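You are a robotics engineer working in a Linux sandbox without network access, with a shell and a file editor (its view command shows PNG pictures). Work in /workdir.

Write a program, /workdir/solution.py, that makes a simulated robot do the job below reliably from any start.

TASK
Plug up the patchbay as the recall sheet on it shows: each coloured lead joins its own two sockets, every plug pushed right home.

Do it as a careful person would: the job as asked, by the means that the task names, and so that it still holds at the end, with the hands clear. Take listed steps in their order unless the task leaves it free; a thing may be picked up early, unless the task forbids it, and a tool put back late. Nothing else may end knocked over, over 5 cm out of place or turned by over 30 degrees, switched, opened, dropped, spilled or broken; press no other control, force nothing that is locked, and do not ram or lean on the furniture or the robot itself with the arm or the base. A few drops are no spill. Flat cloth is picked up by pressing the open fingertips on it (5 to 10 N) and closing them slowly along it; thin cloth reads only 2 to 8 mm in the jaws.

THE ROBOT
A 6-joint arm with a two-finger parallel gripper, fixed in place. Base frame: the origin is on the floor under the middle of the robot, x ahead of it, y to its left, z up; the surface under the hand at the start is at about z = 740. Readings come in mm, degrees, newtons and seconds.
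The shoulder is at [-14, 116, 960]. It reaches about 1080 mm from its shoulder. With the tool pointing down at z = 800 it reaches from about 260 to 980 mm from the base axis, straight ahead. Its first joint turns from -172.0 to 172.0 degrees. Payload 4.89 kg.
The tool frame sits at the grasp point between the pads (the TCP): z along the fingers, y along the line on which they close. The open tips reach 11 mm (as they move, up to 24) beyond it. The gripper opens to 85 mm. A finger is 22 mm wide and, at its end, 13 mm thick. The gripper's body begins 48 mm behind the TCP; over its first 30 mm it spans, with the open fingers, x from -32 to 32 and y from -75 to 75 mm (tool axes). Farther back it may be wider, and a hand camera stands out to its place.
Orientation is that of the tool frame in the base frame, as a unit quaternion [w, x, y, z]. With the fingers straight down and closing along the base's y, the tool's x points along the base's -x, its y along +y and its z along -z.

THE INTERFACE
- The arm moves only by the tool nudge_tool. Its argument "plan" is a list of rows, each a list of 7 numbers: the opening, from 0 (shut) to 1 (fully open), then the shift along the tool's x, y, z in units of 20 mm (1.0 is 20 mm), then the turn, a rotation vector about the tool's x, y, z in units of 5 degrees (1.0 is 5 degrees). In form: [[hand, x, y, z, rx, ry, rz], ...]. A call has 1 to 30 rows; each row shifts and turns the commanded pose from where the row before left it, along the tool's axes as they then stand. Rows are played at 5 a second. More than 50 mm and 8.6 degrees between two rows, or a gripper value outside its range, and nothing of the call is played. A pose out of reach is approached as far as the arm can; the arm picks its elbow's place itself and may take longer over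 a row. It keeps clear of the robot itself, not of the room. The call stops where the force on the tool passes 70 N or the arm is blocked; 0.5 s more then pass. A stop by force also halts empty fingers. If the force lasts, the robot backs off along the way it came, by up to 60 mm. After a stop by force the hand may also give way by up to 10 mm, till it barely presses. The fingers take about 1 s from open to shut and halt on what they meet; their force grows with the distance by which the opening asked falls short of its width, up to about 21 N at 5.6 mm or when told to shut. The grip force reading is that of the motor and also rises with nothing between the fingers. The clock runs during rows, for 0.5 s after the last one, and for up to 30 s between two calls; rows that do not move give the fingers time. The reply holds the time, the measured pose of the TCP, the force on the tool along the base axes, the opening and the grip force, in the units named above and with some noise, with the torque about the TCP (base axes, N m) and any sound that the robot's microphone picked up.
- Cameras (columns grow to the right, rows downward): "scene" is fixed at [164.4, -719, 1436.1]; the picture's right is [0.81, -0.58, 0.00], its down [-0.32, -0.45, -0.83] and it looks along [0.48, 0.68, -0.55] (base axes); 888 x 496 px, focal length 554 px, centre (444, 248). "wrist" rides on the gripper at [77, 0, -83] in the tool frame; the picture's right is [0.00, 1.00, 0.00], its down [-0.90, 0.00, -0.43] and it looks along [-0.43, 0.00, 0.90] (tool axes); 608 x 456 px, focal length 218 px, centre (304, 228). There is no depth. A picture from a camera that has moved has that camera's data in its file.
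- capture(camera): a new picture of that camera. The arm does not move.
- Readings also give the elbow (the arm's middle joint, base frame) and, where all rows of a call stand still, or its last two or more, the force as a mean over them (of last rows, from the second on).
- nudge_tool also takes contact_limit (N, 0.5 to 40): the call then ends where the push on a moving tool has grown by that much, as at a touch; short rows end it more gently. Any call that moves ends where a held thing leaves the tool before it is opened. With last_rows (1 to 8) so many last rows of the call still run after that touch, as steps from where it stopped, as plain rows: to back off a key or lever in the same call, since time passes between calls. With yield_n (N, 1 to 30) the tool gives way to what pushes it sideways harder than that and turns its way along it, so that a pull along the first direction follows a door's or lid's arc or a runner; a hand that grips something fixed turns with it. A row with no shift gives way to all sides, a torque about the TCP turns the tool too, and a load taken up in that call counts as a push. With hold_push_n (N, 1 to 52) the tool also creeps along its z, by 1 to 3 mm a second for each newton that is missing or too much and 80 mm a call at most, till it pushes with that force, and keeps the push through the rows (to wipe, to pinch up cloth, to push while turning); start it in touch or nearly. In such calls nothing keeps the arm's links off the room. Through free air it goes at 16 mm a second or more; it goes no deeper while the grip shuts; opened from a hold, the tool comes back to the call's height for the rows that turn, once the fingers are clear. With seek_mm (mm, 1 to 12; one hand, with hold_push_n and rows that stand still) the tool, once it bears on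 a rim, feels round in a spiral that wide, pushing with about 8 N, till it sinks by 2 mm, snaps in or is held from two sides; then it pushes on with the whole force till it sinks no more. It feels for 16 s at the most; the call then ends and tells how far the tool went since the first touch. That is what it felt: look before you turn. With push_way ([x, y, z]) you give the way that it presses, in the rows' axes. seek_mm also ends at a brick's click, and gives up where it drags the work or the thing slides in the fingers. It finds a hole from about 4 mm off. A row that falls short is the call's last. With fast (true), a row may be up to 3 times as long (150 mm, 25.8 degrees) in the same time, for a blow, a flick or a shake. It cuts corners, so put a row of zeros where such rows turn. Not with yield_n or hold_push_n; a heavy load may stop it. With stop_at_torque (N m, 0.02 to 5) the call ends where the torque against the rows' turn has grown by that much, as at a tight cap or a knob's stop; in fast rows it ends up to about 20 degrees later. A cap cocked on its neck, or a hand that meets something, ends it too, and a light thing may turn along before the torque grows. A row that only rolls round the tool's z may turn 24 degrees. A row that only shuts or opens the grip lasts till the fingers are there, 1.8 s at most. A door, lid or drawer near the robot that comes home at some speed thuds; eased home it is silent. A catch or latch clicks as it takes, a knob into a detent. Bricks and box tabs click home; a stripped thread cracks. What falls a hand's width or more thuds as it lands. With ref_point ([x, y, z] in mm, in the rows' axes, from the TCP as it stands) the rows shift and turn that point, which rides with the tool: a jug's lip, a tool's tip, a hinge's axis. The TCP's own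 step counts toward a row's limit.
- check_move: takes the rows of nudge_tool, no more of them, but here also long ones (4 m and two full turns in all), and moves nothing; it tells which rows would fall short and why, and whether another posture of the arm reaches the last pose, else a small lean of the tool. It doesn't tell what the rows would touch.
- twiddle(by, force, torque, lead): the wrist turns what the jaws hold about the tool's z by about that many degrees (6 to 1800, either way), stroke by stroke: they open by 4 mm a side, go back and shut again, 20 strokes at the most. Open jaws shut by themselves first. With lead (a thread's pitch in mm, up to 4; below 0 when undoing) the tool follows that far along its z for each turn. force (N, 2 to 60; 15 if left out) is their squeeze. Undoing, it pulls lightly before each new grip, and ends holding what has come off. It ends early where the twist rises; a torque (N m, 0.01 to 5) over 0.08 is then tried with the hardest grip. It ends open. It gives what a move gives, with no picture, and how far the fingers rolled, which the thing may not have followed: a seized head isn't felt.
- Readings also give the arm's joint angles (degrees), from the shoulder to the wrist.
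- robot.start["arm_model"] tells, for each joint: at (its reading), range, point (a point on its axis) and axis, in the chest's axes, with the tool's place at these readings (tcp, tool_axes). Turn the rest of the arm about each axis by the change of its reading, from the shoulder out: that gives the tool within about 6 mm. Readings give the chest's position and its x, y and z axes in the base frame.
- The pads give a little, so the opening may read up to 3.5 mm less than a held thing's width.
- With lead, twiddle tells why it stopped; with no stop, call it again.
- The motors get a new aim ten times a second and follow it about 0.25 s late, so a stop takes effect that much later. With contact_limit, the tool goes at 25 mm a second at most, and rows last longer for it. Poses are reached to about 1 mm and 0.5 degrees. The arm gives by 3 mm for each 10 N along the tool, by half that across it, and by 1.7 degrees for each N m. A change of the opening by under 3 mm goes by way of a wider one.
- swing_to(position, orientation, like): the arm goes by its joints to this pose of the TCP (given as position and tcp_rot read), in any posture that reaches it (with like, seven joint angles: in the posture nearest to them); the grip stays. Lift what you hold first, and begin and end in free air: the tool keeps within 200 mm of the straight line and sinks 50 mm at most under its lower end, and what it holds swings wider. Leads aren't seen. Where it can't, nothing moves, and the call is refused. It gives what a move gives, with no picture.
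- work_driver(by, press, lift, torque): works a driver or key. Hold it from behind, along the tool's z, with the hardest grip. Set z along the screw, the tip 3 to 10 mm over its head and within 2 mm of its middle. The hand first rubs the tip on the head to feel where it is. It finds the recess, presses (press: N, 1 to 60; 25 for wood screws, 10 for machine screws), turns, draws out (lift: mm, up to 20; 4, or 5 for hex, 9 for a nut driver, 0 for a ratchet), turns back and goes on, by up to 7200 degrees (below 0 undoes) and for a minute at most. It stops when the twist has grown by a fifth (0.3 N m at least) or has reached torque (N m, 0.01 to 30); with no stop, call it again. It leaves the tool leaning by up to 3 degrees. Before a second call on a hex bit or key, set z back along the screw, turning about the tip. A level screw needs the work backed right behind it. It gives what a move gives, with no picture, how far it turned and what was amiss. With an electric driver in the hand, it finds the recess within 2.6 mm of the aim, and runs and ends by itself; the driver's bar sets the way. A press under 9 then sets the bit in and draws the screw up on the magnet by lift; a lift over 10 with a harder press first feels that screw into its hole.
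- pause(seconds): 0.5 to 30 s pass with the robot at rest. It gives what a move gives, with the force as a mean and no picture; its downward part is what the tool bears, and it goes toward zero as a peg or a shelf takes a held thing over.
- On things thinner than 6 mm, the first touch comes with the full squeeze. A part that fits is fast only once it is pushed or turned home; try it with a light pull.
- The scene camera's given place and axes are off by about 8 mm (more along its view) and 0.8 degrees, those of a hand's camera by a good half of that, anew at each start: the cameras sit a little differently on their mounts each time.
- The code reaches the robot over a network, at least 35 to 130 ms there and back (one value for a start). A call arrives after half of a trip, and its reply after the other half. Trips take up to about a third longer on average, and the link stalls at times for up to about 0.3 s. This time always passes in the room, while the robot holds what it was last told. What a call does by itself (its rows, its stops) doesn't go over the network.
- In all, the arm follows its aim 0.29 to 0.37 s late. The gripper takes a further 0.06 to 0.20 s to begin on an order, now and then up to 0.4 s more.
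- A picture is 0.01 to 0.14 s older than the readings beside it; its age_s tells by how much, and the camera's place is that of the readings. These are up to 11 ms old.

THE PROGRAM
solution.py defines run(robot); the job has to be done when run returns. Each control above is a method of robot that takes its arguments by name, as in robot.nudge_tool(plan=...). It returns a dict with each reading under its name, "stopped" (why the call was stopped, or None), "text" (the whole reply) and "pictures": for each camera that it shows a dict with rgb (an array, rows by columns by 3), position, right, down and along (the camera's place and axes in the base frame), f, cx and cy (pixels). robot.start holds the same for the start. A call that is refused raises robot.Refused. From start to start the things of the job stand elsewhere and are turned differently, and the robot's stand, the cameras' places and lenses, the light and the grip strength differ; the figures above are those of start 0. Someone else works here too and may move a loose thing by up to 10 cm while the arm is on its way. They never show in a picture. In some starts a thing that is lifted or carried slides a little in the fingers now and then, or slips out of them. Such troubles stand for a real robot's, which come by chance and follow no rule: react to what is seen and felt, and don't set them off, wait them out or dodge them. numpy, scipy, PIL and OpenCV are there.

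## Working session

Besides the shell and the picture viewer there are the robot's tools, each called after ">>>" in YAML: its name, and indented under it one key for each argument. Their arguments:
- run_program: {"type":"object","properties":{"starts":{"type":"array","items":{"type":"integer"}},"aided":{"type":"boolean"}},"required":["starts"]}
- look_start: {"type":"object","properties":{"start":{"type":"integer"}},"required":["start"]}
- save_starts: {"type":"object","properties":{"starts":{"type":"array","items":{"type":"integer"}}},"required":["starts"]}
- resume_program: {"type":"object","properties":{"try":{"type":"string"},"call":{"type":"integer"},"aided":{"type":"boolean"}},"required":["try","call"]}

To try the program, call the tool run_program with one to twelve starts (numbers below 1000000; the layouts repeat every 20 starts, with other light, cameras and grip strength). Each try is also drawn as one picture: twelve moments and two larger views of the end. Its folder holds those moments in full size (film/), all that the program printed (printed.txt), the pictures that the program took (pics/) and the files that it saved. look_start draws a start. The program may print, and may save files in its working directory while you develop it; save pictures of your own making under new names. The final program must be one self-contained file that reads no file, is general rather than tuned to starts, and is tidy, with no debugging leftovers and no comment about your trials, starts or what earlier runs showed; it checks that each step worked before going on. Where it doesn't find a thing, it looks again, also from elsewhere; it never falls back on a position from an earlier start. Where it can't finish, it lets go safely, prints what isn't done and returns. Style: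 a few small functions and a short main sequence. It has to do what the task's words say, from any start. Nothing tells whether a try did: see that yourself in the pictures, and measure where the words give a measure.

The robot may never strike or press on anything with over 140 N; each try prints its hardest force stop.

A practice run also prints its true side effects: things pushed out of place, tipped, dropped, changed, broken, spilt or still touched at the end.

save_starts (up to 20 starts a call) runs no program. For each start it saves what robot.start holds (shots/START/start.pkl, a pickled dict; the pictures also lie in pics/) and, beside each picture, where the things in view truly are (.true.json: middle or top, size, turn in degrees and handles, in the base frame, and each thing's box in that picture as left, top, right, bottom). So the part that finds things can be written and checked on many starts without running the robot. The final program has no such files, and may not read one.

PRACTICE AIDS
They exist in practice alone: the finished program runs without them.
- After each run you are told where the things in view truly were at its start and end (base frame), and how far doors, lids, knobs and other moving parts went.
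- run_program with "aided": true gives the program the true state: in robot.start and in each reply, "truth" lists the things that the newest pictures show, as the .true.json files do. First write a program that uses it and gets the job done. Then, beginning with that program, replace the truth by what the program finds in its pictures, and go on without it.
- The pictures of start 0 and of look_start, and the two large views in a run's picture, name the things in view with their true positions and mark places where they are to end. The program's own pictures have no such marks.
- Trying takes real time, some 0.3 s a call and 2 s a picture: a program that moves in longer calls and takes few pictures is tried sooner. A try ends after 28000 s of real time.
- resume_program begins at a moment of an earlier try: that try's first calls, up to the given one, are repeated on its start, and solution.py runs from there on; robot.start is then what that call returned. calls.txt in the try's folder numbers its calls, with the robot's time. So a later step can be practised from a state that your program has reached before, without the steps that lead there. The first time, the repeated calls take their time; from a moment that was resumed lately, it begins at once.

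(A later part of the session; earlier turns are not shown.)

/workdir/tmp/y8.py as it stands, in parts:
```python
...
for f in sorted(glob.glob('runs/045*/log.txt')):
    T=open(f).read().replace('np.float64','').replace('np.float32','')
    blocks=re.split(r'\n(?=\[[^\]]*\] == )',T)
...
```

>>> run_program:
  starts: [412,413,414,415,416,417,418,419,421,423,426,430]
  aided: false

```text
start 412: the program ran to its end; ended at 1172 s after 586 calls; force stops 0; side effects: none; picture: runs/046_start412/film.png
truly, at the start (base frame, mm): green patch lead middle [412.0, 376.0, 743.0]; green jack plug middle [539.0, 337.0, 747.0], turned -117.0 degrees; green jack plug middle [533.0, 291.0, 747.0], turned -117.0 degrees; red patch lead middle [407.0, 171.0, 745.0]; red jack plug middle [546.0, 219.0, 747.0], turned -79.0 degrees; red jack plug middle [539.0, 182.0, 747.0], turned -78.0 degrees; white patch lead middle [374.0, 128.0, 744.0]; white jack plug middle [504.0, 108.0, 747.0], turned -107.0 degrees; white jack plug middle [509.0, 63.0, 747.0], turned -107.0 degrees; yellow patch lead middle [402.0, -27.0, 743.0]; yellow jack plug middle [549.0, -8.0, 747.0], turned -91.0 degrees; yellow jack plug middle [533.0, -52.0, 747.0], turned -91.0 degrees; blue patch lead middle [423.0, -118.0, 743.0]; blue jack plug middle [553.0, -89.0, 747.0], turned -87.0 degrees; blue jack plug middle [571.0, -132.0, 747.0], turned -87.0 degrees; pink patch lead middle [432.0, -217.0, 743.0]
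truly, at the end (base frame, mm): green patch lead middle [560.0, 179.0, 801.0]; green jack plug middle [686.0, 140.0, 852.0], turned -99.0 degrees; green jack plug middle [690.0, 166.0, 802.0], turned -98.0 degrees; red patch lead middle [556.0, 158.0, 805.0]; red jack plug middle [674.0, 63.0, 802.0], turned 81.0 degrees; red jack plug middle [694.0, 192.0, 852.0], turned 81.0 degrees; white patch lead middle [546.0, 120.0, 813.0]; white jack plug middle [678.0, 89.0, 852.0], turned -99.0 degrees; white jack plug middle [682.0, 114.0, 802.0], turned -98.0 degrees; yellow patch lead middle [543.0, 39.0, 803.0]; yellow jack plug middle [658.0, -40.0, 802.0], turned -99.0 degrees; yellow jack plug middle [670.0, 37.0, 852.0], turned -99.0 degrees; blue patch lead middle [524.0, -49.0, 802.0]; blue jack plug middle [662.0, -14.0, 852.0], turned -99.0 degrees; blue jack plug middle [643.0, -143.0, 802.0], turned -99.0 degrees; pink patch lead middle [536.0, -12.0, 792.0]
sabotage {15: 'drop', 13: 'drop', 99: ''}
drop 7
drop 6
plugged 16 tries {6: ['not in', 'pulled', 'pulled', 'missed', 'pulled', 'pulled', 'home'], 7: ['not in', 'pulled', 'home'], 13: ['made room', 'home']}
Every lead is plugged as the sheet shows.

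start 413: the program ran to its end; ended at 1264 s after 634 calls; force stops 0; side effects: none; picture: runs/046_start413/film.png
truly, at the start (base frame, mm): green patch lead middle [569.0, 418.0, 743.0]; green jack plug middle [702.0, 388.0, 747.0], turned -129.0 degrees; green jack plug middle [686.0, 343.0, 747.0], turned -129.0 degrees; red patch lead middle [545.0, 208.0, 743.0]; red jack plug middle [677.0, 276.0, 747.0], turned -71.0 degrees; red jack plug middle [676.0, 229.0, 747.0], turned -71.0 degrees; white patch lead middle [388.0, 97.0, 743.0]; white jack plug middle [516.0, 130.0, 747.0], turned -86.0 degrees; white jack plug middle [536.0, 87.0, 747.0], turned -86.0 degrees; yellow patch lead middle [382.0, 31.0, 743.0]; yellow jack plug middle [530.0, 40.0, 747.0], turned -95.0 degrees; yellow jack plug middle [511.0, -3.0, 747.0], turned -95.0 degrees; blue patch lead middle [424.0, -72.0, 743.0]; blue jack plug middle [555.0, -52.0, 747.0], turned -91.0 degrees; blue jack plug middle [571.0, -96.0, 747.0], turned -91.0 degrees; pink patch lead middle [396.0, -213.0, 743.0]
truly, at the end (base frame, mm): green patch lead middle [563.0, 76.0, 797.0]; green jack plug middle [687.0, 77.0, 852.0], turned -100.0 degrees; green jack plug middle [691.0, 102.0, 802.0], turned -99.0 degrees; red patch lead middle [560.0, 91.0, 790.0]; red jack plug middle [695.0, 128.0, 852.0], turned -99.0 degrees; red jack plug middle [674.0, 0.0, 802.0], turned -99.0 degrees; white patch lead middle [547.0, 55.0, 810.0]; white jack plug middle [678.0, 25.0, 852.0], turned -100.0 degrees; white jack plug middle [683.0, 51.0, 802.0], turned -99.0 degrees; yellow patch lead middle [547.0, -26.0, 795.0]; yellow jack plug middle [670.0, -26.0, 852.0],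 turned 81.0 degrees; yellow jack plug middle [657.0, -103.0, 802.0], turned 80.0 degrees; blue patch lead middle [532.0, -121.0, 798.0]; blue jack plug middle [639.0, -205.0, 802.0], turned -100.0 degrees; blue jack plug middle [661.0, -77.0, 852.0], turned -99.0 degrees; pink patch lead middle [534.0, -84.0, 784.0]
sabotage {8: 'drop', 13: 'drop', 99: ''}
drop 3
drop 7
plugged 16 tries {0: ['not in', 'home'], 3: ['not in', 'pulled', 'pulled', 'pulled', 'home'], 7: ['not in', 'missed', 'pulled', 'home'], 12: ['pulled', 'home'], 14: ['pulled', 'home'], 15: ['missed', 'home']}
Every lead is plugged as the sheet shows.

start 414: the program ran to its end; ended at 1571 s after 804 calls; force stops 0; side effects: none; picture: runs/046_start414/film.png
truly, at the start (base frame, mm): green patch lead middle [452.0, 307.0, 743.0]; green jack plug middle [582.0, 331.0, 747.0], turned -90.0 degrees; green jack plug middle [598.0, 287.0, 747.0], turned -90.0 degrees; red patch lead middle [578.0, 374.0, 743.0]; red jack plug middle [723.0, 344.0, 747.0], turned -110.0 degrees; red jack plug middle [693.0, 308.0, 747.0], turned -110.0 degrees; white patch lead middle [447.0, 161.0, 743.0]; white jack plug middle [578.0, 182.0, 747.0], turned -91.0 degrees; white jack plug middle [594.0, 138.0, 747.0], turned -91.0 degrees; yellow patch lead middle [469.0, 32.0, 745.0]; yellow jack plug middle [610.0, 73.0, 747.0], turned -81.0 degrees; yellow jack plug middle [600.0, 45.0, 747.0], turned -78.0 degrees; blue patch lead middle [456.0, -26.0, 744.0]; blue jack plug middle [586.0, -36.0, 747.0], turned -104.0 degrees; blue jack plug middle [599.0, -69.0, 747.0], turned -100.0 degrees; pink patch lead middle [433.0, -148.0, 743.0]
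truly, at the end (base frame, mm): green patch lead middle [553.0, 85.0, 811.0]; green jack plug middle [687.0, 81.0, 852.0], turned -89.0 degrees; green jack plug middle [687.0, 107.0, 802.0], turned -88.0 degrees; red patch lead middle [560.0, 71.0, 790.0]; red jack plug middle [686.0, 133.0, 852.0], turned -89.0 degrees; red jack plug middle [689.0, 3.0, 802.0], turned -89.0 degrees; white patch lead middle [554.0, 33.0, 811.0]; white jack plug middle [688.0, 29.0, 852.0], turned -89.0 degrees; white jack plug middle [688.0, 55.0, 802.0], turned -89.0 degrees; yellow patch lead middle [574.0, -64.0, 784.0]; yellow jack plug middle [690.0, -23.0, 852.0], turned 92.0 degrees; yellow jack plug middle [691.0, -101.0, 802.0], turned 91.0 degrees; blue patch lead middle [568.0, -130.0, 814.0]; blue jack plug middle [691.0, -75.0, 852.0], turned 91.0 degrees; blue jack plug middle [693.0, -205.0, 802.0], turned 91.0 degrees; pink patch lead middle [570.0, -105.0, 783.0]
sabotage {9: 'drop', 12: 'drop', 99: ''}
drop 5
drop 4
plugged 16 tries {4: ['made room', 'not in', 'pulled', 'missed', 'pulled', 'changed', 'changed', 'changed', 'changed', 'changed', 'changed', 'changed', 'changed', 'changed', 'changed', 'changed', 'changed', 'changed', 'home'], 5: ['not in', 'pulled', 'home'], 12: ['pulled', 'home'], 14: ['pulled', 'home']}
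Every lead is plugged as the sheet shows.

start 415: the program ran to its end; ended at 1163 s after 565 calls; force stops 0; side effects: none; picture: runs/046_start415/film.png
truly, at the start (base frame, mm): green patch lead middle [491.0, 148.0, 743.0]; green jack plug middle [623.0, 155.0, 747.0], turned -97.0 degrees; green jack plug middle [634.0, 109.0, 747.0], turned -97.0 degrees; red patch lead middle [462.0, 66.0, 743.0]; red jack plug middle [609.0, 45.0, 747.0], turned -106.0 degrees; red jack plug middle [581.0, 7.0, 747.0], turned -106.0 degrees; white patch lead middle [496.0, -105.0, 744.0]; white jack plug middle [627.0, -60.0, 747.0], turned -77.0 degrees; white jack plug middle [636.0, -93.0, 747.0], turned -75.0 degrees; yellow patch lead middle [524.0, -155.0, 744.0]; yellow jack plug middle [671.0, -140.0, 747.0], turned -93.0 degrees; yellow jack plug middle [655.0, -185.0, 747.0], turned -92.0 degrees; blue patch lead middle [482.0, -298.0, 743.0]; blue jack plug middle [606.0, -253.0, 747.0], turned -79.0 degrees; blue jack plug middle [630.0, -293.0, 747.0], turned -79.0 degrees; pink patch lead middle [509.0, -360.0, 743.0]
truly, at the end (base frame, mm): green patch lead middle [595.0, -31.0, 789.0]; green jack plug middle [723.0, -9.0, 802.0], turned -86.0 degrees; green jack plug middle [725.0, -35.0, 852.0], turned -86.0 degrees; red patch lead middle [597.0, -54.0, 792.0]; red jack plug middle [721.0, 17.0, 852.0], turned -86.0 degrees; red jack plug middle [731.0, -113.0, 802.0], turned -86.0 degrees; white patch lead middle [598.0, -89.0, 792.0]; white jack plug middle [727.0, -61.0, 802.0], turned -86.0 degrees; white jack plug middle [729.0, -87.0, 852.0], turned -86.0 degrees; yellow patch lead middle [613.0, -185.0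, 792.0]; yellow jack plug middle [732.0, -139.0, 852.0], turned 94.0 degrees; yellow jack plug middle [738.0, -217.0, 802.0], turned 94.0 degrees; blue patch lead middle [618.0, -259.0, 807.0]; blue jack plug middle [736.0, -191.0, 852.0], turned 95.0 degrees; blue jack plug middle [746.0, -320.0, 802.0], turned -86.0 degrees; pink patch lead middle [607.0, -221.0, 796.0]
sabotage {15: 'drop', 14: 'drop', 99: ''}
drop 15
drop 6
plugged 16 tries {4: ['pulled', 'home'], 6: ['not in', 'pulled', 'pulled', 'home'], 12: ['pulled', 'home'], 15: ['not in', 'pulled', 'home']}
Every lead is plugged as the sheet shows.

start 416: the program ran to its end; ended at 1210 s after 576 calls; force stops 0; side effects: none; picture: runs/046_start416/film.png
truly, at the start (base frame, mm): green patch lead middle [486.0, 275.0, 743.0]; green jack plug middle [615.0, 242.0, 747.0], turned -114.0 degrees; green jack plug middle [612.0, 195.0, 747.0], turned -114.0 degrees; red patch lead middle [311.0, 9.0, 744.0]; red jack plug middle [456.0, 52.0, 747.0], turned -81.0 degrees; red jack plug middle [442.0, -16.0, 747.0], turned -89.0 degrees; white patch lead middle [434.0, 51.0, 743.0]; white jack plug middle [569.0, 49.0, 747.0], turned -99.0 degrees; white jack plug middle [572.0, 6.0, 747.0], turned -95.0 degrees; yellow patch lead middle [443.0, -65.0, 743.0]; yellow jack plug middle [589.0, -98.0, 747.0], turned -115.0 degrees; yellow jack plug middle [556.0, -131.0, 747.0], turned -115.0 degrees; blue patch lead middle [414.0, -213.0, 743.0]; blue jack plug middle [543.0, -181.0, 747.0], turned -86.0 degrees; blue jack plug middle [562.0, -224.0, 747.0], turned -86.0 degrees; pink patch lead middle [399.0, -308.0, 743.0]
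truly, at the end (base frame, mm): green patch lead middle [506.0, -45.0, 814.0]; green jack plug middle [639.0, -66.0, 852.0], turned -89.0 degrees; green jack plug middle [639.0, -40.0, 802.0], turned -88.0 degrees; red patch lead middle [513.0, -72.0, 812.0]; red jack plug middle [641.0, -144.0, 802.0], turned -88.0 degrees; red jack plug middle [638.0, -14.0, 852.0], turned -89.0 degrees; white patch lead middle [511.0, -97.0, 800.0]; white jack plug middle [641.0, -118.0, 852.0], turned -89.0 degrees; white jack plug middle [640.0, -92.0, 802.0], turned -88.0 degrees; yellow patch lead middle [523.0, -197.0, 798.0]; yellow jack plug middle [644.0, -248.0, 802.0], turned -89.0 degrees; yellow jack plug middle [642.0, -170.0, 852.0], turned -88.0 degrees; blue patch lead middle [534.0, -275.0, 816.0]; blue jack plug middle [643.0, -222.0, 852.0], turned 91.0 degrees; blue jack plug middle [646.0, -352.0, 802.0], turned 91.0 degrees; pink patch lead middle [521.0, -253.0, 782.0]
sabotage {12: 'drop', 14: 'drop', 99: ''}
drop 4
drop 15
plugged 16 tries {0: ['not in', 'home'], 4: ['not in', 'pulled', 'pulled', 'home'], 12: ['pulled', 'home'], 14: ['pulled', 'home'], 15: ['not in', 'pulled', 'home']}
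Every lead is plugged as the sheet shows.

start 417: the program ran to its end; ended at 1362 s after 691 calls; force stops 0; side effects: none; picture: runs/046_start417/film.png
truly, at the start (base frame, mm): green patch lead middle [467.0, 178.0, 745.0]; green jack plug middle [595.0, 144.0, 747.0], turned -115.0 degrees; green jack plug middle [591.0, 96.0, 747.0], turned -117.0 degrees; red patch lead middle [563.0, 116.0, 743.0]; red jack plug middle [710.0, 94.0, 747.0], turned -107.0 degrees; red jack plug middle [682.0, 56.0, 747.0], turned -107.0 degrees; white patch lead middle [491.0, -29.0, 743.0]; white jack plug middle [623.0, -37.0, 747.0], turned -104.0 degrees; white jack plug middle [629.0, -84.0, 747.0], turned -104.0 degrees; yellow patch lead middle [519.0, -116.0, 743.0]; yellow jack plug middle [663.0, -154.0, 747.0], turned -113.0 degrees; yellow jack plug middle [631.0, -188.0, 747.0], turned -113.0 degrees; blue patch lead middle [444.0, -276.0, 743.0]; blue jack plug middle [573.0, -243.0, 747.0], turned -86.0 degrees; blue jack plug middle [592.0, -286.0, 747.0], turned -86.0 degrees; pink patch lead middle [484.0, -335.0, 743.0]
truly, at the end (base frame, mm): green patch lead middle [613.0, -53.0, 799.0]; green jack plug middle [742.0, -78.0, 852.0], turned -91.0 degrees; green jack plug middle [742.0, -52.0, 802.0], turned -90.0 degrees; red patch lead middle [611.0, -87.0, 796.0]; red jack plug middle [742.0, -26.0, 852.0], turned -90.0 degrees; red jack plug middle [741.0, -156.0, 802.0], turned -90.0 degrees; white patch lead middle [607.0, -121.0, 810.0]; white jack plug middle [741.0, -130.0, 852.0], turned -91.0 degrees; white jack plug middle [741.0, -104.0, 802.0], turned -90.0 degrees; yellow patch lead middle [613.0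, -199.0, 806.0]; yellow jack plug middle [740.0, -260.0, 802.0], turned -91.0 degrees; yellow jack plug middle [741.0, -182.0, 852.0], turned -91.0 degrees; blue patch lead middle [625.0, -291.0, 799.0]; blue jack plug middle [740.0, -364.0, 802.0], turned 89.0 degrees; blue jack plug middle [741.0, -234.0, 852.0], turned 90.0 degrees; pink patch lead middle [613.0, -249.0, 787.0]
sabotage {8: 'drop', 9: 'drop', 99: ''}
drop 3
drop 5
plugged 16 tries {3: ['not in', 'pulled', 'pulled', 'pulled', 'home'], 5: ['not in', 'pulled', 'home'], 8: ['made room', 'missed', 'made room', 'missed', 'pulled', 'home'], 12: ['pulled', 'home'], 14: ['pulled', 'made room', 'home']}
Every lead is plugged as the sheet shows.

start 418: the program ran to its end; ended at 1210 s after 593 calls; force stops 0; side effects: none; picture: runs/046_start418/film.png
truly, at the start (base frame, mm): green patch lead middle [556.0, 343.0, 743.0]; green jack plug middle [682.0, 297.0, 747.0], turned -123.0 degrees; green jack plug middle [672.0, 252.0, 747.0], turned -123.0 degrees; red patch lead middle [520.0, 152.0, 743.0]; red jack plug middle [667.0, 172.0, 747.0], turned -90.0 degrees; red jack plug middle [650.0, 128.0, 747.0], turned -90.0 degrees; white patch lead middle [518.0, 5.0, 745.0]; white jack plug middle [643.0, 49.0, 747.0], turned -77.0 degrees; white jack plug middle [664.0, 24.0, 747.0], turned -76.0 degrees; yellow patch lead middle [482.0, -40.0, 744.0]; yellow jack plug middle [629.0, -35.0, 747.0], turned -98.0 degrees; yellow jack plug middle [611.0, -75.0, 747.0], turned -97.0 degrees; blue patch lead middle [479.0, -117.0, 743.0]; blue jack plug middle [611.0, -130.0, 747.0], turned -106.0 degrees; blue jack plug middle [615.0, -177.0, 747.0], turned -106.0 degrees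; pink patch lead middle [526.0, -285.0, 743.0]
truly, at the end (base frame, mm): green patch lead middle [626.0, 52.0, 801.0]; green jack plug middle [757.0, 37.0, 852.0], turned -93.0 degrees; green jack plug middle [758.0, 63.0, 802.0], turned -93.0 degrees; red patch lead middle [626.0, 25.0, 798.0]; red jack plug middle [759.0, 89.0, 852.0], turned -93.0 degrees; red jack plug middle [752.0, -40.0, 802.0], turned -93.0 degrees; white patch lead middle [628.0, 6.0, 786.0]; white jack plug middle [756.0, 12.0, 802.0], turned -93.0 degrees; white jack plug middle [754.0, -15.0, 852.0], turned -93.0 degrees; yellow patch lead middle [622.0, -93.0, 789.0]; yellow jack plug middle [752.0, -66.0, 852.0], turned -93.0 degrees; yellow jack plug middle [748.0, -144.0, 802.0], turned -93.0 degrees; blue patch lead middle [620.0, -169.0, 800.0]; blue jack plug middle [743.0, -248.0, 802.0], turned 87.0 degrees; blue jack plug middle [749.0, -118.0, 852.0], turned 87.0 degrees; pink patch lead middle [623.0, -145.0, 787.0]
sabotage {15: 'drop', 9: 'drop', 99: ''}
drop 3
drop 6
plugged 16 tries {3: ['not in', 'pulled', 'pulled', 'pulled', 'home'], 6: ['not in', 'pulled', 'missed', 'pulled', 'home'], 14: ['pulled', 'home']}
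Every lead is plugged as the sheet shows.

start 419: the program ran to its end; ended at 1262 s after 628 calls; force stops 0; side effects: none; picture: runs/046_start419/film.png
truly, at the start (base frame, mm): green patch lead middle [563.0, 271.0, 745.0]; green jack plug middle [689.0, 311.0, 747.0], turned -85.0 degrees; green jack plug middle [713.0, 267.0, 747.0], turned -82.0 degrees; red patch lead middle [517.0, 258.0, 746.0]; red jack plug middle [659.0, 211.0, 747.0], turned -121.0 degrees; red jack plug middle [620.0, 172.0, 747.0], turned -121.0 degrees; white patch lead middle [452.0, 145.0, 745.0]; white jack plug middle [582.0, 145.0, 749.0], turned 96.0 degrees; white jack plug middle [593.0, 113.0, 747.0], turned 73.0 degrees; yellow patch lead middle [532.0, 41.0, 743.0]; yellow jack plug middle [675.0, 3.0, 747.0], turned -109.0 degrees; yellow jack plug middle [642.0, -32.0, 747.0], turned -114.0 degrees; blue patch lead middle [527.0, -138.0, 743.0]; blue jack plug middle [654.0, -100.0, 747.0], turned -84.0 degrees; blue jack plug middle [675.0, -142.0, 747.0], turned -84.0 degrees; pink patch lead middle [415.0, -198.0, 743.0]
truly, at the end (base frame, mm): green patch lead middle [599.0, 86.0, 789.0]; green jack plug middle [727.0, 111.0, 802.0], turned -89.0 degrees; green jack plug middle [727.0, 85.0, 852.0], turned -89.0 degrees; red patch lead middle [598.0, 73.0, 793.0]; red jack plug middle [727.0, 137.0, 852.0], turned -89.0 degrees; red jack plug middle [729.0, 7.0, 802.0], turned -89.0 degrees; white patch lead middle [599.0, 28.0, 806.0]; white jack plug middle [728.0, 33.0, 852.0], turned 91.0 degrees; white jack plug middle [728.0, 58.0, 802.0], turned 91.0 degrees; yellow patch lead middle [622.0, -17.0, 822.0]; yellow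 jack plug middle [729.0, -20.0, 852.0], turned 91.0 degrees; yellow jack plug middle [731.0, -97.0, 802.0], turned -89.0 degrees; blue patch lead middle [604.0, -135.0, 822.0]; blue jack plug middle [730.0, -72.0, 852.0], turned 91.0 degrees; blue jack plug middle [732.0, -201.0, 802.0], turned 91.0 degrees; pink patch lead middle [610.0, -66.0, 795.0]
sabotage {10: 'drop', 13: 'drop', 99: ''}
drop 13
drop 7
plugged 16 tries {3: ['made room', 'missed', 'pulled', 'home'], 4: ['made room', 'home'], 5: ['made room', 'home'], 7: ['not in', 'pulled', 'home'], 13: ['not in', 'pulled', 'made room', 'home'], 14: ['pulled', 'made room', 'home']}
Every lead is plugged as the sheet shows.

start 421: the program ran to its end; ended at 1017 s after 507 calls; force stops 0; side effects: none; picture: runs/046_start421/film.png
truly, at the start (base frame, mm): green patch lead middle [534.0, 254.0, 745.0]; green jack plug middle [664.0, 288.0, 747.0], turned -82.0 degrees; green jack plug middle [680.0, 252.0, 747.0], turned -83.0 degrees; red patch lead middle [512.0, 193.0, 745.0]; red jack plug middle [654.0, 176.0, 747.0], turned -109.0 degrees; red jack plug middle [640.0, 139.0, 747.0], turned -103.0 degrees; white patch lead middle [484.0, 24.0, 743.0]; white jack plug middle [612.0, 62.0, 747.0], turned -84.0 degrees; white jack plug middle [632.0, 20.0, 747.0], turned -84.0 degrees; yellow patch lead middle [490.0, -52.0, 743.0]; yellow jack plug middle [638.0, -43.0, 747.0], turned -95.0 degrees; yellow jack plug middle [619.0, -86.0, 747.0], turned -95.0 degrees; blue patch lead middle [481.0, -164.0, 743.0]; blue jack plug middle [610.0, -136.0, 747.0], turned -88.0 degrees; blue jack plug middle [628.0, -179.0, 747.0], turned -88.0 degrees; pink patch lead middle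 [444.0, -295.0, 744.0]
truly, at the end (base frame, mm): green patch lead middle [569.0, 44.0, 788.0]; green jack plug middle [698.0, 60.0, 802.0], turned -91.0 degrees; green jack plug middle [698.0, 34.0, 852.0], turned -91.0 degrees; red patch lead middle [574.0, 35.0, 811.0]; red jack plug middle [696.0, -44.0, 802.0], turned -91.0 degrees; red jack plug middle [699.0, 86.0, 852.0], turned -91.0 degrees; white patch lead middle [569.0, 19.0, 804.0]; white jack plug middle [697.0, -18.0, 852.0], turned -92.0 degrees; white jack plug middle [697.0, 8.0, 802.0], turned -91.0 degrees; yellow patch lead middle [565.0, -102.0, 789.0]; yellow jack plug middle [696.0, -70.0, 852.0], turned -91.0 degrees; yellow jack plug middle [694.0, -148.0, 802.0], turned -91.0 degrees; blue patch lead middle [572.0, -186.0, 802.0]; blue jack plug middle [692.0, -252.0, 802.0], turned -91.0 degrees; blue jack plug middle [694.0, -122.0, 852.0], turned -91.0 degrees; pink patch lead middle [563.0, -147.0, 794.0]
sabotage {8: 'drop', 14: 'drop', 99: ''}
drop 5
drop 15
plugged 16 tries {5: ['not in', 'home'], 10: ['missed', 'home'], 14: ['pulled', 'home'], 15: ['not in', 'pulled', 'home']}
Every lead is plugged as the sheet shows.

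start 423: the program ran to its end; ended at 1621 s after 790 calls; force stops 0; side effects: order tape tipped; order tape was pushed out of place; picture: runs/046_start423/film.png
truly, at the start (base frame, mm): green patch lead middle [505.0, 226.0, 743.0]; green jack plug middle [635.0, 198.0, 747.0], turned -112.0 degrees; green jack plug middle [634.0, 151.0, 747.0], turned -112.0 degrees; red patch lead middle [407.0, 42.0, 743.0]; red jack plug middle [552.0, 71.0, 747.0], turned -87.0 degrees; red jack plug middle [539.0, 26.0, 747.0], turned -87.0 degrees; white patch lead middle [449.0, -36.0, 743.0]; white jack plug middle [582.0, -37.0, 747.0], turned -100.0 degrees; white jack plug middle [589.0, -83.0, 747.0], turned -100.0 degrees; yellow patch lead middle [392.0, -223.0, 743.0]; yellow jack plug middle [516.0, -139.0, 747.0], turned -63.0 degrees; yellow jack plug middle [513.0, -175.0, 747.0], turned -58.0 degrees; blue patch lead middle [445.0, -324.0, 747.0]; blue jack plug middle [569.0, -278.0, 747.0], turned 116.0 degrees; blue jack plug middle [585.0, -317.0, 749.0], turned 85.0 degrees; pink patch lead middle [413.0, -338.0, 743.0]
truly, at the end (base frame, mm): green patch lead middle [524.0, -68.0, 816.0]; green jack plug middle [660.0, -71.0, 852.0], turned -90.0 degrees; green jack plug middle [660.0, -45.0, 802.0], turned -90.0 degrees; red patch lead middle [532.0, -75.0, 791.0]; red jack plug middle [660.0, -19.0, 852.0], turned -90.0 degrees; red jack plug middle [660.0, -149.0, 802.0], turned -90.0 degrees; white patch lead middle [526.0, -118.0, 804.0]; white jack plug middle [660.0, -123.0, 852.0], turned -90.0 degrees; white jack plug middle [660.0, -97.0, 802.0], turned -90.0 degrees; yellow patch lead middle [540.0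, -191.0, 784.0]; yellow jack plug middle [660.0, -175.0, 852.0], turned -90.0 degrees; yellow jack plug middle [659.0, -253.0, 802.0], turned -90.0 degrees; blue patch lead middle [532.0, -290.0, 799.0]; blue jack plug middle [659.0, -357.0, 802.0], turned -91.0 degrees; blue jack plug middle [659.0, -227.0, 852.0], turned -90.0 degrees; pink patch lead middle [533.0, -266.0, 814.0]
sabotage {12: 'drop', 14: 'drop', 99: ''}
drop 4
drop 15
plugged 16 tries {3: ['missed', 'pulled', 'made room', 'missed', 'pulled', 'home'], 4: ['not in', 'pulled', 'pulled', 'missed', 'pulled', 'home'], 6: ['missed', 'pulled', 'pulled', 'missed', 'missed', 'pulled', 'home'], 14: ['pulled', 'home'], 15: ['not in', 'pulled', 'home']}
Every lead is plugged as the sheet shows.

start 426: the program ran to its end; ended at 1057 s after 528 calls; force stops 0; side effects: none; picture: runs/046_start426/film.png
truly, at the start (base frame, mm): green patch lead middle [522.0, 305.0, 743.0]; green jack plug middle [655.0, 312.0, 747.0], turned -97.0 degrees; green jack plug middle [666.0, 267.0, 747.0], turned -97.0 degrees; red patch lead middle [487.0, 160.0, 743.0]; red jack plug middle [636.0, 157.0, 747.0], turned -99.0 degrees; red jack plug middle [613.0, 117.0, 747.0], turned -99.0 degrees; white patch lead middle [424.0, 6.0, 743.0]; white jack plug middle [549.0, 51.0, 747.0], turned -80.0 degrees; white jack plug middle [573.0, 10.0, 747.0], turned -80.0 degrees; yellow patch lead middle [433.0, -93.0, 743.0]; yellow jack plug middle [577.0, -55.0, 747.0], turned -83.0 degrees; yellow jack plug middle [566.0, -101.0, 747.0], turned -83.0 degrees; blue patch lead middle [444.0, -162.0, 743.0]; blue jack plug middle [576.0, -148.0, 747.0], turned -94.0 degrees; blue jack plug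 middle [589.0, -193.0, 747.0], turned -94.0 degrees; pink patch lead middle [448.0, -237.0, 743.0]
truly, at the end (base frame, mm): green patch lead middle [612.0, 109.0, 813.0]; green jack plug middle [743.0, 81.0, 852.0], turned -99.0 degrees; green jack plug middle [747.0, 107.0, 802.0], turned -99.0 degrees; red patch lead middle [625.0, 105.0, 797.0]; red jack plug middle [731.0, 4.0, 802.0], turned -99.0 degrees; red jack plug middle [751.0, 132.0, 852.0], turned -96.0 degrees; white patch lead middle [603.0, 61.0, 815.0]; white jack plug middle [735.0, 30.0, 852.0], turned -99.0 degrees; white jack plug middle [739.0, 55.0, 802.0], turned -99.0 degrees; yellow patch lead middle [594.0, -39.0, 788.0]; yellow jack plug middle [727.0, -22.0, 852.0], turned -99.0 degrees; yellow jack plug middle [715.0, -99.0, 802.0], turned -99.0 degrees; blue patch lead middle [583.0, -105.0, 797.0]; blue jack plug middle [719.0, -73.0, 852.0], turned -99.0 degrees; blue jack plug middle [699.0, -202.0, 802.0], turned -99.0 degrees; pink patch lead middle [595.0, -92.0, 793.0]
sabotage {13: 'drop', 9: 'drop', 99: ''}
drop 5
drop 7
plugged 16 tries {5: ['not in', 'pulled', 'home'], 7: ['not in', 'pulled', 'home'], 12: ['made room', 'missed', 'home'], 15: ['made room', 'home']}
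Every lead is plugged as the sheet shows.

start 430: the program ran to its end; ended at 1238 s after 607 calls; force stops 0; side effects: none; picture: runs/046_start430/film.png
truly, at the start (base frame, mm): green patch lead middle [577.0, 304.0, 743.0]; green jack plug middle [710.0, 302.0, 747.0], turned -101.0 degrees; green jack plug middle [717.0, 256.0, 747.0], turned -101.0 degrees; red patch lead middle [544.0, 140.0, 745.0]; red jack plug middle [686.0, 188.0, 747.0], turned -78.0 degrees; red jack plug middle [675.0, 145.0, 747.0], turned -78.0 degrees; white patch lead middle [488.0, 89.0, 745.0]; white jack plug middle [619.0, 99.0, 747.0], turned -93.0 degrees; white jack plug middle [634.0, 57.0, 747.0], turned -95.0 degrees; yellow patch lead middle [541.0, -30.0, 743.0]; yellow jack plug middle [683.0, 16.0, 747.0], turned -80.0 degrees; yellow jack plug middle [674.0, -30.0, 747.0], turned -80.0 degrees; blue patch lead middle [510.0, -126.0, 743.0]; blue jack plug middle [644.0, -96.0, 747.0], turned -84.0 degrees; blue jack plug middle [654.0, -138.0, 747.0], turned -86.0 degrees; pink patch lead middle [516.0, -202.0, 743.0]
truly, at the end (base frame, mm): green patch lead middle [609.0, 27.0, 802.0]; green jack plug middle [741.0, 32.0, 852.0], turned -85.0 degrees; green jack plug middle [738.0, 58.0, 802.0], turned -84.0 degrees; red patch lead middle [609.0, 6.0, 805.0]; red jack plug middle [736.0, 83.0, 852.0], turned -85.0 degrees; red jack plug middle [748.0, -46.0, 802.0], turned -85.0 degrees; white patch lead middle [613.0, -11.0, 802.0]; white jack plug middle [746.0, -20.0, 852.0], turned -85.0 degrees; white jack plug middle [743.0, 6.0, 802.0], turned -84.0 degrees; yellow patch lead middle [628.0, -109.0, 802.0]; yellow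 jack plug middle [758.0, -149.0, 802.0], turned 95.0 degrees; yellow jack plug middle [750.0, -72.0, 852.0], turned 95.0 degrees; blue patch lead middle [630.0, -187.0, 798.0]; blue jack plug middle [755.0, -124.0, 852.0], turned -85.0 degrees; blue jack plug middle [767.0, -253.0, 802.0], turned -85.0 degrees; pink patch lead middle [633.0, -141.0, 794.0]
sabotage {9: 'drop', 10: 'drop', 99: ''}
drop 5
drop 13
plugged 16 tries {5: ['not in', 'missed', 'pulled', 'missed', 'pulled', 'missed', 'home'], 8: ['not in', 'home'], 12: ['pulled', 'home'], 13: ['not in', 'home'], 14: ['pulled', 'home'], 15: ['pulled', 'home']}
Every lead is plugged as the sheet shows.
```

```bash
cd /workdir; f(){ sed 's/np.float64//g; s/np.float32//g; s/array//g' | cut -c1-165; }; awk '/== blue 4/{p=1} p' runs/046_start414/log.txt | f | grep -v "gap\|track\|spots" | sed -n 14,50p; echo ......; awk '/== blue 4/{p=1} p' runs/046_start414/log.txt | f | grep -v "gap\|track\|spots" | grep -A14 "== .*" | tail -n +95 | head -30; echo =======; awk '/== orange 15/{p=1} p' runs/046_start423/log.txt | f | grep -v "gap\|track\|spots" | sed 's/\[.missed.*//; s/\[.not in.*//' | head -75
```

```text
[405 832 1709] search (-68, -13) [(([-60.,  -3.,   7.]), 52, 0.96, (inf))]
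[412 845 1743] down [0.3 0.8 2.2] [ 0.1 -0.7  3.4] 21.15
[414 848 1755] cable shut 7.20 [-85.  -32.7  31.1] True
[415 849 1762]    STOP stopped in row 4: the held thing left the tool; the commanded pose is now t
[415 849 1762]    SHORT [612.6 -97.4 778.9] [493.6 -99.7 823.7] {'contact_limit': 7} [-1.2 -0.9  0.6]
[416 850 1766] pulled [-86.3 -32.5  43.2] 6.30 [-1.6 -0.3 -2.2]
[424 865 1807] == blue 4 0.00 ['made room', 'not in', 'pulled']
[426 870 1813] search (-86, 18) [(([-81.,  -4.,   7.]), 60, 0.65, (110.0))]
[428 874 1820] fit (([-85.1,  -2.2,  19. ]), ([ 61.1, -19. ]), (0.7424242424242424))
[436 888 1844] == blue 4 0.00 ['made room', 'not in', 'pulled', 'missed']
[438 893 1849] search (-81, -4) [(([-81.,  -2.,   7.]), 60, 0.74, (371.0))]
[440 896 1853] cable [-202.1 -117.8    2.5] 0 0.9904927
[442 898 1857] cable [-202.5 -119.     2.5] 0 1.0
[444 903 1867] down [-0.8  0.9 -0.2] [0.8 0.2 0.5] 18.00
[445 905 1871] cable shut 3.40 [-203.4 -118.1   25.3] False
[446 910 1890]    SHORT [ 443.2 -186.7  821.3] [ 390.  -187.1  848.9] {'contact_limit': 7} [ 4.8 -0.4 -0.5]
[447 912 1897] pulled [-255.7 -119.7   45.7] 3.40 [11.2 -1.2  2.4]
[456 928 1939] == blue 4 0.00 ['made room', 'not in', 'pulled', 'missed', 'pulled']
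[458 933 1944] search (-256, -70) [(([-98., -26.,   7.]), 76, 0.62, (110.0))]
[458 933 1944] RACK GONE
[460 936 1950] far [698.5 -63.3 737.8   0.9] 4
[468 948 1966] rack [697.6 -62.4 739.6   1.2] [ 2.8  2.5 -1.8 -0.1 -0.3 -0.4] 3
[476 963 1996] == blue 4 0.00 ['made room', 'not in', 'pulled', 'missed', 'pulled', 'changed']
[478 968 2003] search (-256, -70) [(([-97., -26.,   7.]), 76, 0.61, (111.0))]
[478 968 2003] RACK GONE
[480 971 2012] far [697.6 -62.6 738.9   1.2] 4
[488 983 2031] rack [697.3 -62.3 739.8   1.2] [ 3.4  2.3 -2.1 -0.2 -0.4 -0.4] 4
[496 998 2060] == blue 4 0.00 ['made room', 'not in', 'pulled', 'missed', 'pulled', 'changed', 'changed']
[498 1004 2066] search (-256, -70) [(([-96., -26.,   7.]), 76, 0.63, (106.0))]
[498 1004 2067] RACK GONE
[500 1007 2073] far [697.1 -62.3 740.2   1.3] 4
[508 1019 2090] rack [697.2 -62.4 739.4   1.2] [ 2.9  1.9 -1.8 -0.2 -0.4 -0.4] 4
[516 1034 2128] == blue 4 0.00 ['made room', 'not in', 'pulled', 'missed', 'pulled', 'changed', 'changed', 'changed']
[518 1040 2135] search (-256, -70) [(([-96., -25.,   7.]), 76, 0.62, (121.0))]
[518 1040 2135] RACK GONE
[520 1042 2141] far [697.1 -62.5 739.3   1.4] 4
[528 1055 2158] rack [697.1 -62.5 739.3   1.2] [ 3.2  1.8 -1.8 -0.2 -0.4 -0.4] 4
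......
[708 1357 2596] rack [697.4 -62.8 739.3   1.3] [ 2.3  1.9 -1.7 -0.2 -0.3 -0.4] 3
[716 1372 2616] == blue 4 0.00 ['made room', 'not in', 'pulled', 'missed', 'pulled', 'changed', 'changed', 'changed', 'changed', 'changed', 'changed', 'changed', 'ch
[718 1377 2621] search (-256, -70) [(([-97., -26.,   7.]), 76, 0.55, (117.0))]
[720 1381 2625] fit (([-111.6,  -31. ,   27.6]), ([ 64.6, -20.7]), (0.8484848484848485))
[722 1387 2632] down [ 0.1  0.4 -2.7] [0.4 0.5 0. ] 18.00
[724 1389 2635] shut 13.70 [  3.7  -0.  -18.1   0.   -0.6] [ 0.5 -0.2 -0.2]
[728 1400 2669] grip [  3.7  -0.  -18.1   0.   -0.6] [  3.8  -0.  -18.1   0.   -0.3] 0.93 13.70 None
[733 1409 2686] enter [-20.4   0.4  -0.7] [-2.5  0.5  0.3]
[734 1413 2697] push [1.3 0.5 0.1] [-18.    0.7   1.3] 1
[737 1418 2705] == purple 7 0.00 []
[739 1420 2708] search (-220, -281) [(([-248., -216.,    7.]), -100, 0.94, (12.0))]
[741 1425 2712] fit (([-250.2, -215.9,    8.6]), ([-101.1,   -2.8]), (0.9242424242424242))
[743 1431 2716] down [-0.3 -0.6 -2.2] [ 0.1 -0.7  0.8] 18.00
[745 1433 2719] shut 14.10 [  4.2   0.  -18.4   0.    0.1] [ 0.1 -0.3 -1.3]
[749 1446 2757] grip [  4.2   0.  -18.4   0.    0.1] [  3.9  -0.  -18.8   0.    0.7] 0.87 14.10 None
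[751 1451 2766] enter [-20.7   0.7   0.1] [-1.7  3.  -0.1]
[752 1456 2778] push [0.4 0.7 0.2] [-20.5   3.2   1.9] 1
[755 1460 2785] == orange 15 38.00 []
[759 1464 2792] search (-90, -189) [(([ -95., -166.,    7.]), -4, 0.96, (341.0)), (([ -85., -211.,    7.]), -4, 0.92, (8.0))]
[761 1468 2796] fit (([ -84.9, -211.8,    8.4]), ([-5.9,  0.7]), (0.9242424242424242))
[763 1473 2801] down [ 1.  -0.5 -1.2] [-0.4  0.   3.2] 18.00
[765 1476 2803] shut 13.70 [  4.1   0.  -19.3   0.   -4.8] [ 0.6 -0.9  3.2]
[771 1498 2841] grip [  4.1   0.  -19.3   0.   -4.8] [  3.5  -0.  -20.3   0.   -6.6] 0.80 13.70 None
[774 1503 2855] enter [-20.6   0.3  -0.3] [-2.8  2.6  1.2]
[775 1508 2869] push [ 0.7  0.9 -0.5] [-18.    1.9   1.7] 1
[778 1513 2879] == orange 6 0.00 []
[780 1515 2883] search (-300, -45) [(([-282.,  -39.,    7.]), 100, 0.91, (9.0))]
[782 1522 2888] fit (([-282.8,  -39.4,    7.6]), ([104.1,  -0.1]), (0.9393939393939394))
[784 1528 2893] down [ 0.3 -0.1 -1. ] [-0.4  0.7  0. ] 18.00
[786 1530 2895] shut 13.90 [  5.2   0.  -20.5  -0.   -0.1] [0.2 1.4 1.1]
=======
[564 1136 2383] == orange 15 38.00 []
[568 1139 2390] search (-150, -239) [(([-140., -259.,    7.]), 4, 0.99, (3.0)), (([-163., -221.,    7.]), 12, 0.98, (3.0))]
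[570 1143 2395] fit (([-139.7, -258.1,    7.5]), ([ 6.6, -0.5]), (0.9545454545454546))
[572 1149 2399] down [ 2.5 -0.5 -0.4] [0.3 0.6 0.2] 18.00
[574 1151 2401] shut 14.10 [  3.1   0.  -20.6   0.   -4.9] [ 0.   0.7 -0.1]
[582 1174 2431] SABOTAGE drop 15 0.20
[592 1189 2453] == orange 15 38.00 
[596 1196 2460] search (-68, -206) [(([ -74., -155.,    7.]), 20, 0.62, (373.0))]
[600 1200 2466] cable [-311.3  -93.1    2.5] -80 1.0
[602 1204 2470] cable [-313.5  -92.1    2.5] -70 0.9974943
[604 1209 2473] down [-0.2 -1.2 -0.7] [ 0.4 -0.3  0.7] 18.00
[605 1210 2475] cable shut 4.00 [-313.7  -93.4   24.9] False
[608 1224 2498] pulled [-301.9 -324.2   43.4] 4.00 [ 0.2 -0.3 -0.4]
[616 1239 2525] == orange 15 38.00 
[620 1247 2533] search (-100, -292) []
[622 1250 2537] search (-210, -205) [(([-311., -415.,    7.]), -140, 0.96, (110.0))]
[624 1256 2545] fit (([-311.7, -413.8,    8.3]), ([-145.6,    2.3]), (0.9848484848484849))
[626 1262 2548] down [2.3 0.2 0.1] [-0.3  0.  -0.1] 18.00
[628 1265 2550] shut 14.10 [  6.9  -0.  -20.9   0.   -5.1] [-0.6 -0.3  0.7]
[635 1286 2579] grip [  6.9  -0.  -20.9   0.   -5.1] [  6.9  -0.  -21.3   0.   -2.9] 1.00 14.10 None
[640 1294 2595] enter [-19.8   0.4   0.4] [-0.1  0.1 -0.5]
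[641 1298 2607] push [ 1.1  0.4 -0.1] [-13.6  -0.6   1.1] 1
[644 1303 2617] == orange 6 0.00 []
[646 1305 2621] search (-300, -45) []
[648 1308 2626] search (-410, -31) []
[650 1313 2631] search (-200, -300) [(([ -50., -602.,    7.]), -36, 0.58, (267.0))]
[654 1322 2642] second view 0.55
[654 1322 2642] fit (([ -57. , -589.8,   18. ]), ([-39.5,  -2. ]), (0.5454545454545454))
[658 1330 2646]    SHORT [ 600.5 -804.6  832.8] [ 602.2 -801.1  800.1] {} [-0.7 -2.4 44.5]
[659 1332 2647]    SHORT [ 600.8 -806.   833.2] [ 602.2 -801.1  775.6] {'contact_limit': 4} [0.  2.1 4.8]
[659 1332 2647] down [-1.4 -4.9 55.1] [0.  2.1 4.8] 18.00
[668 1350 2671] == orange 6 0.00 
[670 1357 2678] search (-50, -602) []
[672 1360 2682] search (-160, -421) [(([ -82., -579.,    7.]), 116, 0.55, (690.0))]
[674 1364 2686] cable [-132.7 -183.4    2.5] -10 0.9994931
[676 1366 2689] cable [-134.3 -191.4    2.5] -20 1.0
[678 1371 2701] down [ 0.2 -0.8 -0.7] [ 0.  -0.1  0.6] 18.00
[679 1373 2704] cable shut 0.00 [-134.  -192.2   24.8] False
[679 1373 2704] pulled [-134.  -192.2   24.8] 0.00 [0.8 0.5 0.2]
[687 1388 2734] == orange 6 0.00 
[689 1395 2740] search (-82, -579) []
[691 1398 2744] search (-192, -405) [(([ -84., -581.,    7.]), 124, 0.6, (682.0))]
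[693 1402 2749] cable [-159.3 -174.4    2.5] -20 0.9941071
[695 1404 2752] cable [-164.1 -189.5    2.5] -20 1.0
[697 1410 2762] down [-2.4 -0.6 -0.8] [ 0.3 -0.7  0.9] 18.00
[698 1411 2766] cable shut 0.40 [-166.3 -190.    24.7] False
[698 1411 2766] pulled [-166.3 -190.    24.7] 0.40 [ 1.5  0.3 -0.2]
[706 1426 2795] == orange 6 0.00 
[708 1433 2800] search (-84, -581) []
[710 1436 2804] search (-194, -407) [(([ -83., -578.,    7.]), 124, 0.61, (682.0)), (([-312., -436.,    7.]), -180, 0.57, (159.0))]
[714 1450 2819] second view None
[714 1450 2819] fit None
[722 1466 2837] == orange 6 0.00 
[724 1472 2842] search (-312, -436) [(([-118., -562.,   45.]), 140, 0.56, (708.0)), (([-113., -582.,   45.]), -140, 0.56, (259.0))]
[728 1483 2852] second view 0.55
[728 1483 2852] fit (([ -82.1, -594.5,   12. ]), ([-88.2,  -0.2]), (0.5454545454545454))
[732 1492 2857]    SHORT [ 585.7 -803.7  828.4] [ 580.2 -803.4  793.9] {} [ 5.5 -0.7 46.4]
[733 1494 2858]    STOP stopped in row 6: the held thing left the tool; the commanded pose is now t
[733 1494 2858] down [-0.5 -0.1 15. ] [ 0.3 -0.1  0. ] 18.00
[741 1508 2874] == orange 6 0.00 
[743 1514 2879] search (-113, -582) []
[745 1516 2883] search (-223, -407) [(([-326., -438.,    7.]), -172, 0.57, (458.0))]
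[747 1520 2885] cable [-341.3 -171.6    2.5] 10 1.0
[749 1522 2888] cable [-340.5 -171.9    2.5] 10 1.0
[751 1528 2893] down [-0.8  1.3 -0.6] [0.6 0.4 0.4] 18.00
[752 1529 2895] cable shut 3.50 [-341.3 -170.6   24.9] False
[754 1541 2920] pulled [-300.2 -101.7   45.7] 3.50 [ 0.3  0.4 -0.2]
[762 1556 2943] == orange 6 0.00 
[764 1561 2948] search (-300, -52) [(([-285.,   -6.,    7.]), 100, 0.91, (12.0))]
[766 1567 2953] fit (([-285.8,   -5.7,    7.8]), ([100.2,  -1.7]), (0.9393939393939394))
[768 1573 2956] down [-1.2 -0.9 -1.5] [-1.   0.4  0.7] 18.00
[770 1575 2959] shut 13.70 [  5.7  -0.  -19.1  -0.    0.1] [-1.   0.6 -0.3]
[774 1588 2987] grip [  5.7  -0.  -19.1  -0.    0.1] [  5.5  -0.  -19.7   0.    1.9] 1.00 13.80 None
[778 1595 3001] enter [-20.7   0.    0. ] [-1.8  3.7  2. ]
[779 1600 3014] stopped [0.2 0.3 0.2] [-0.9  0.1 -0.4]
```

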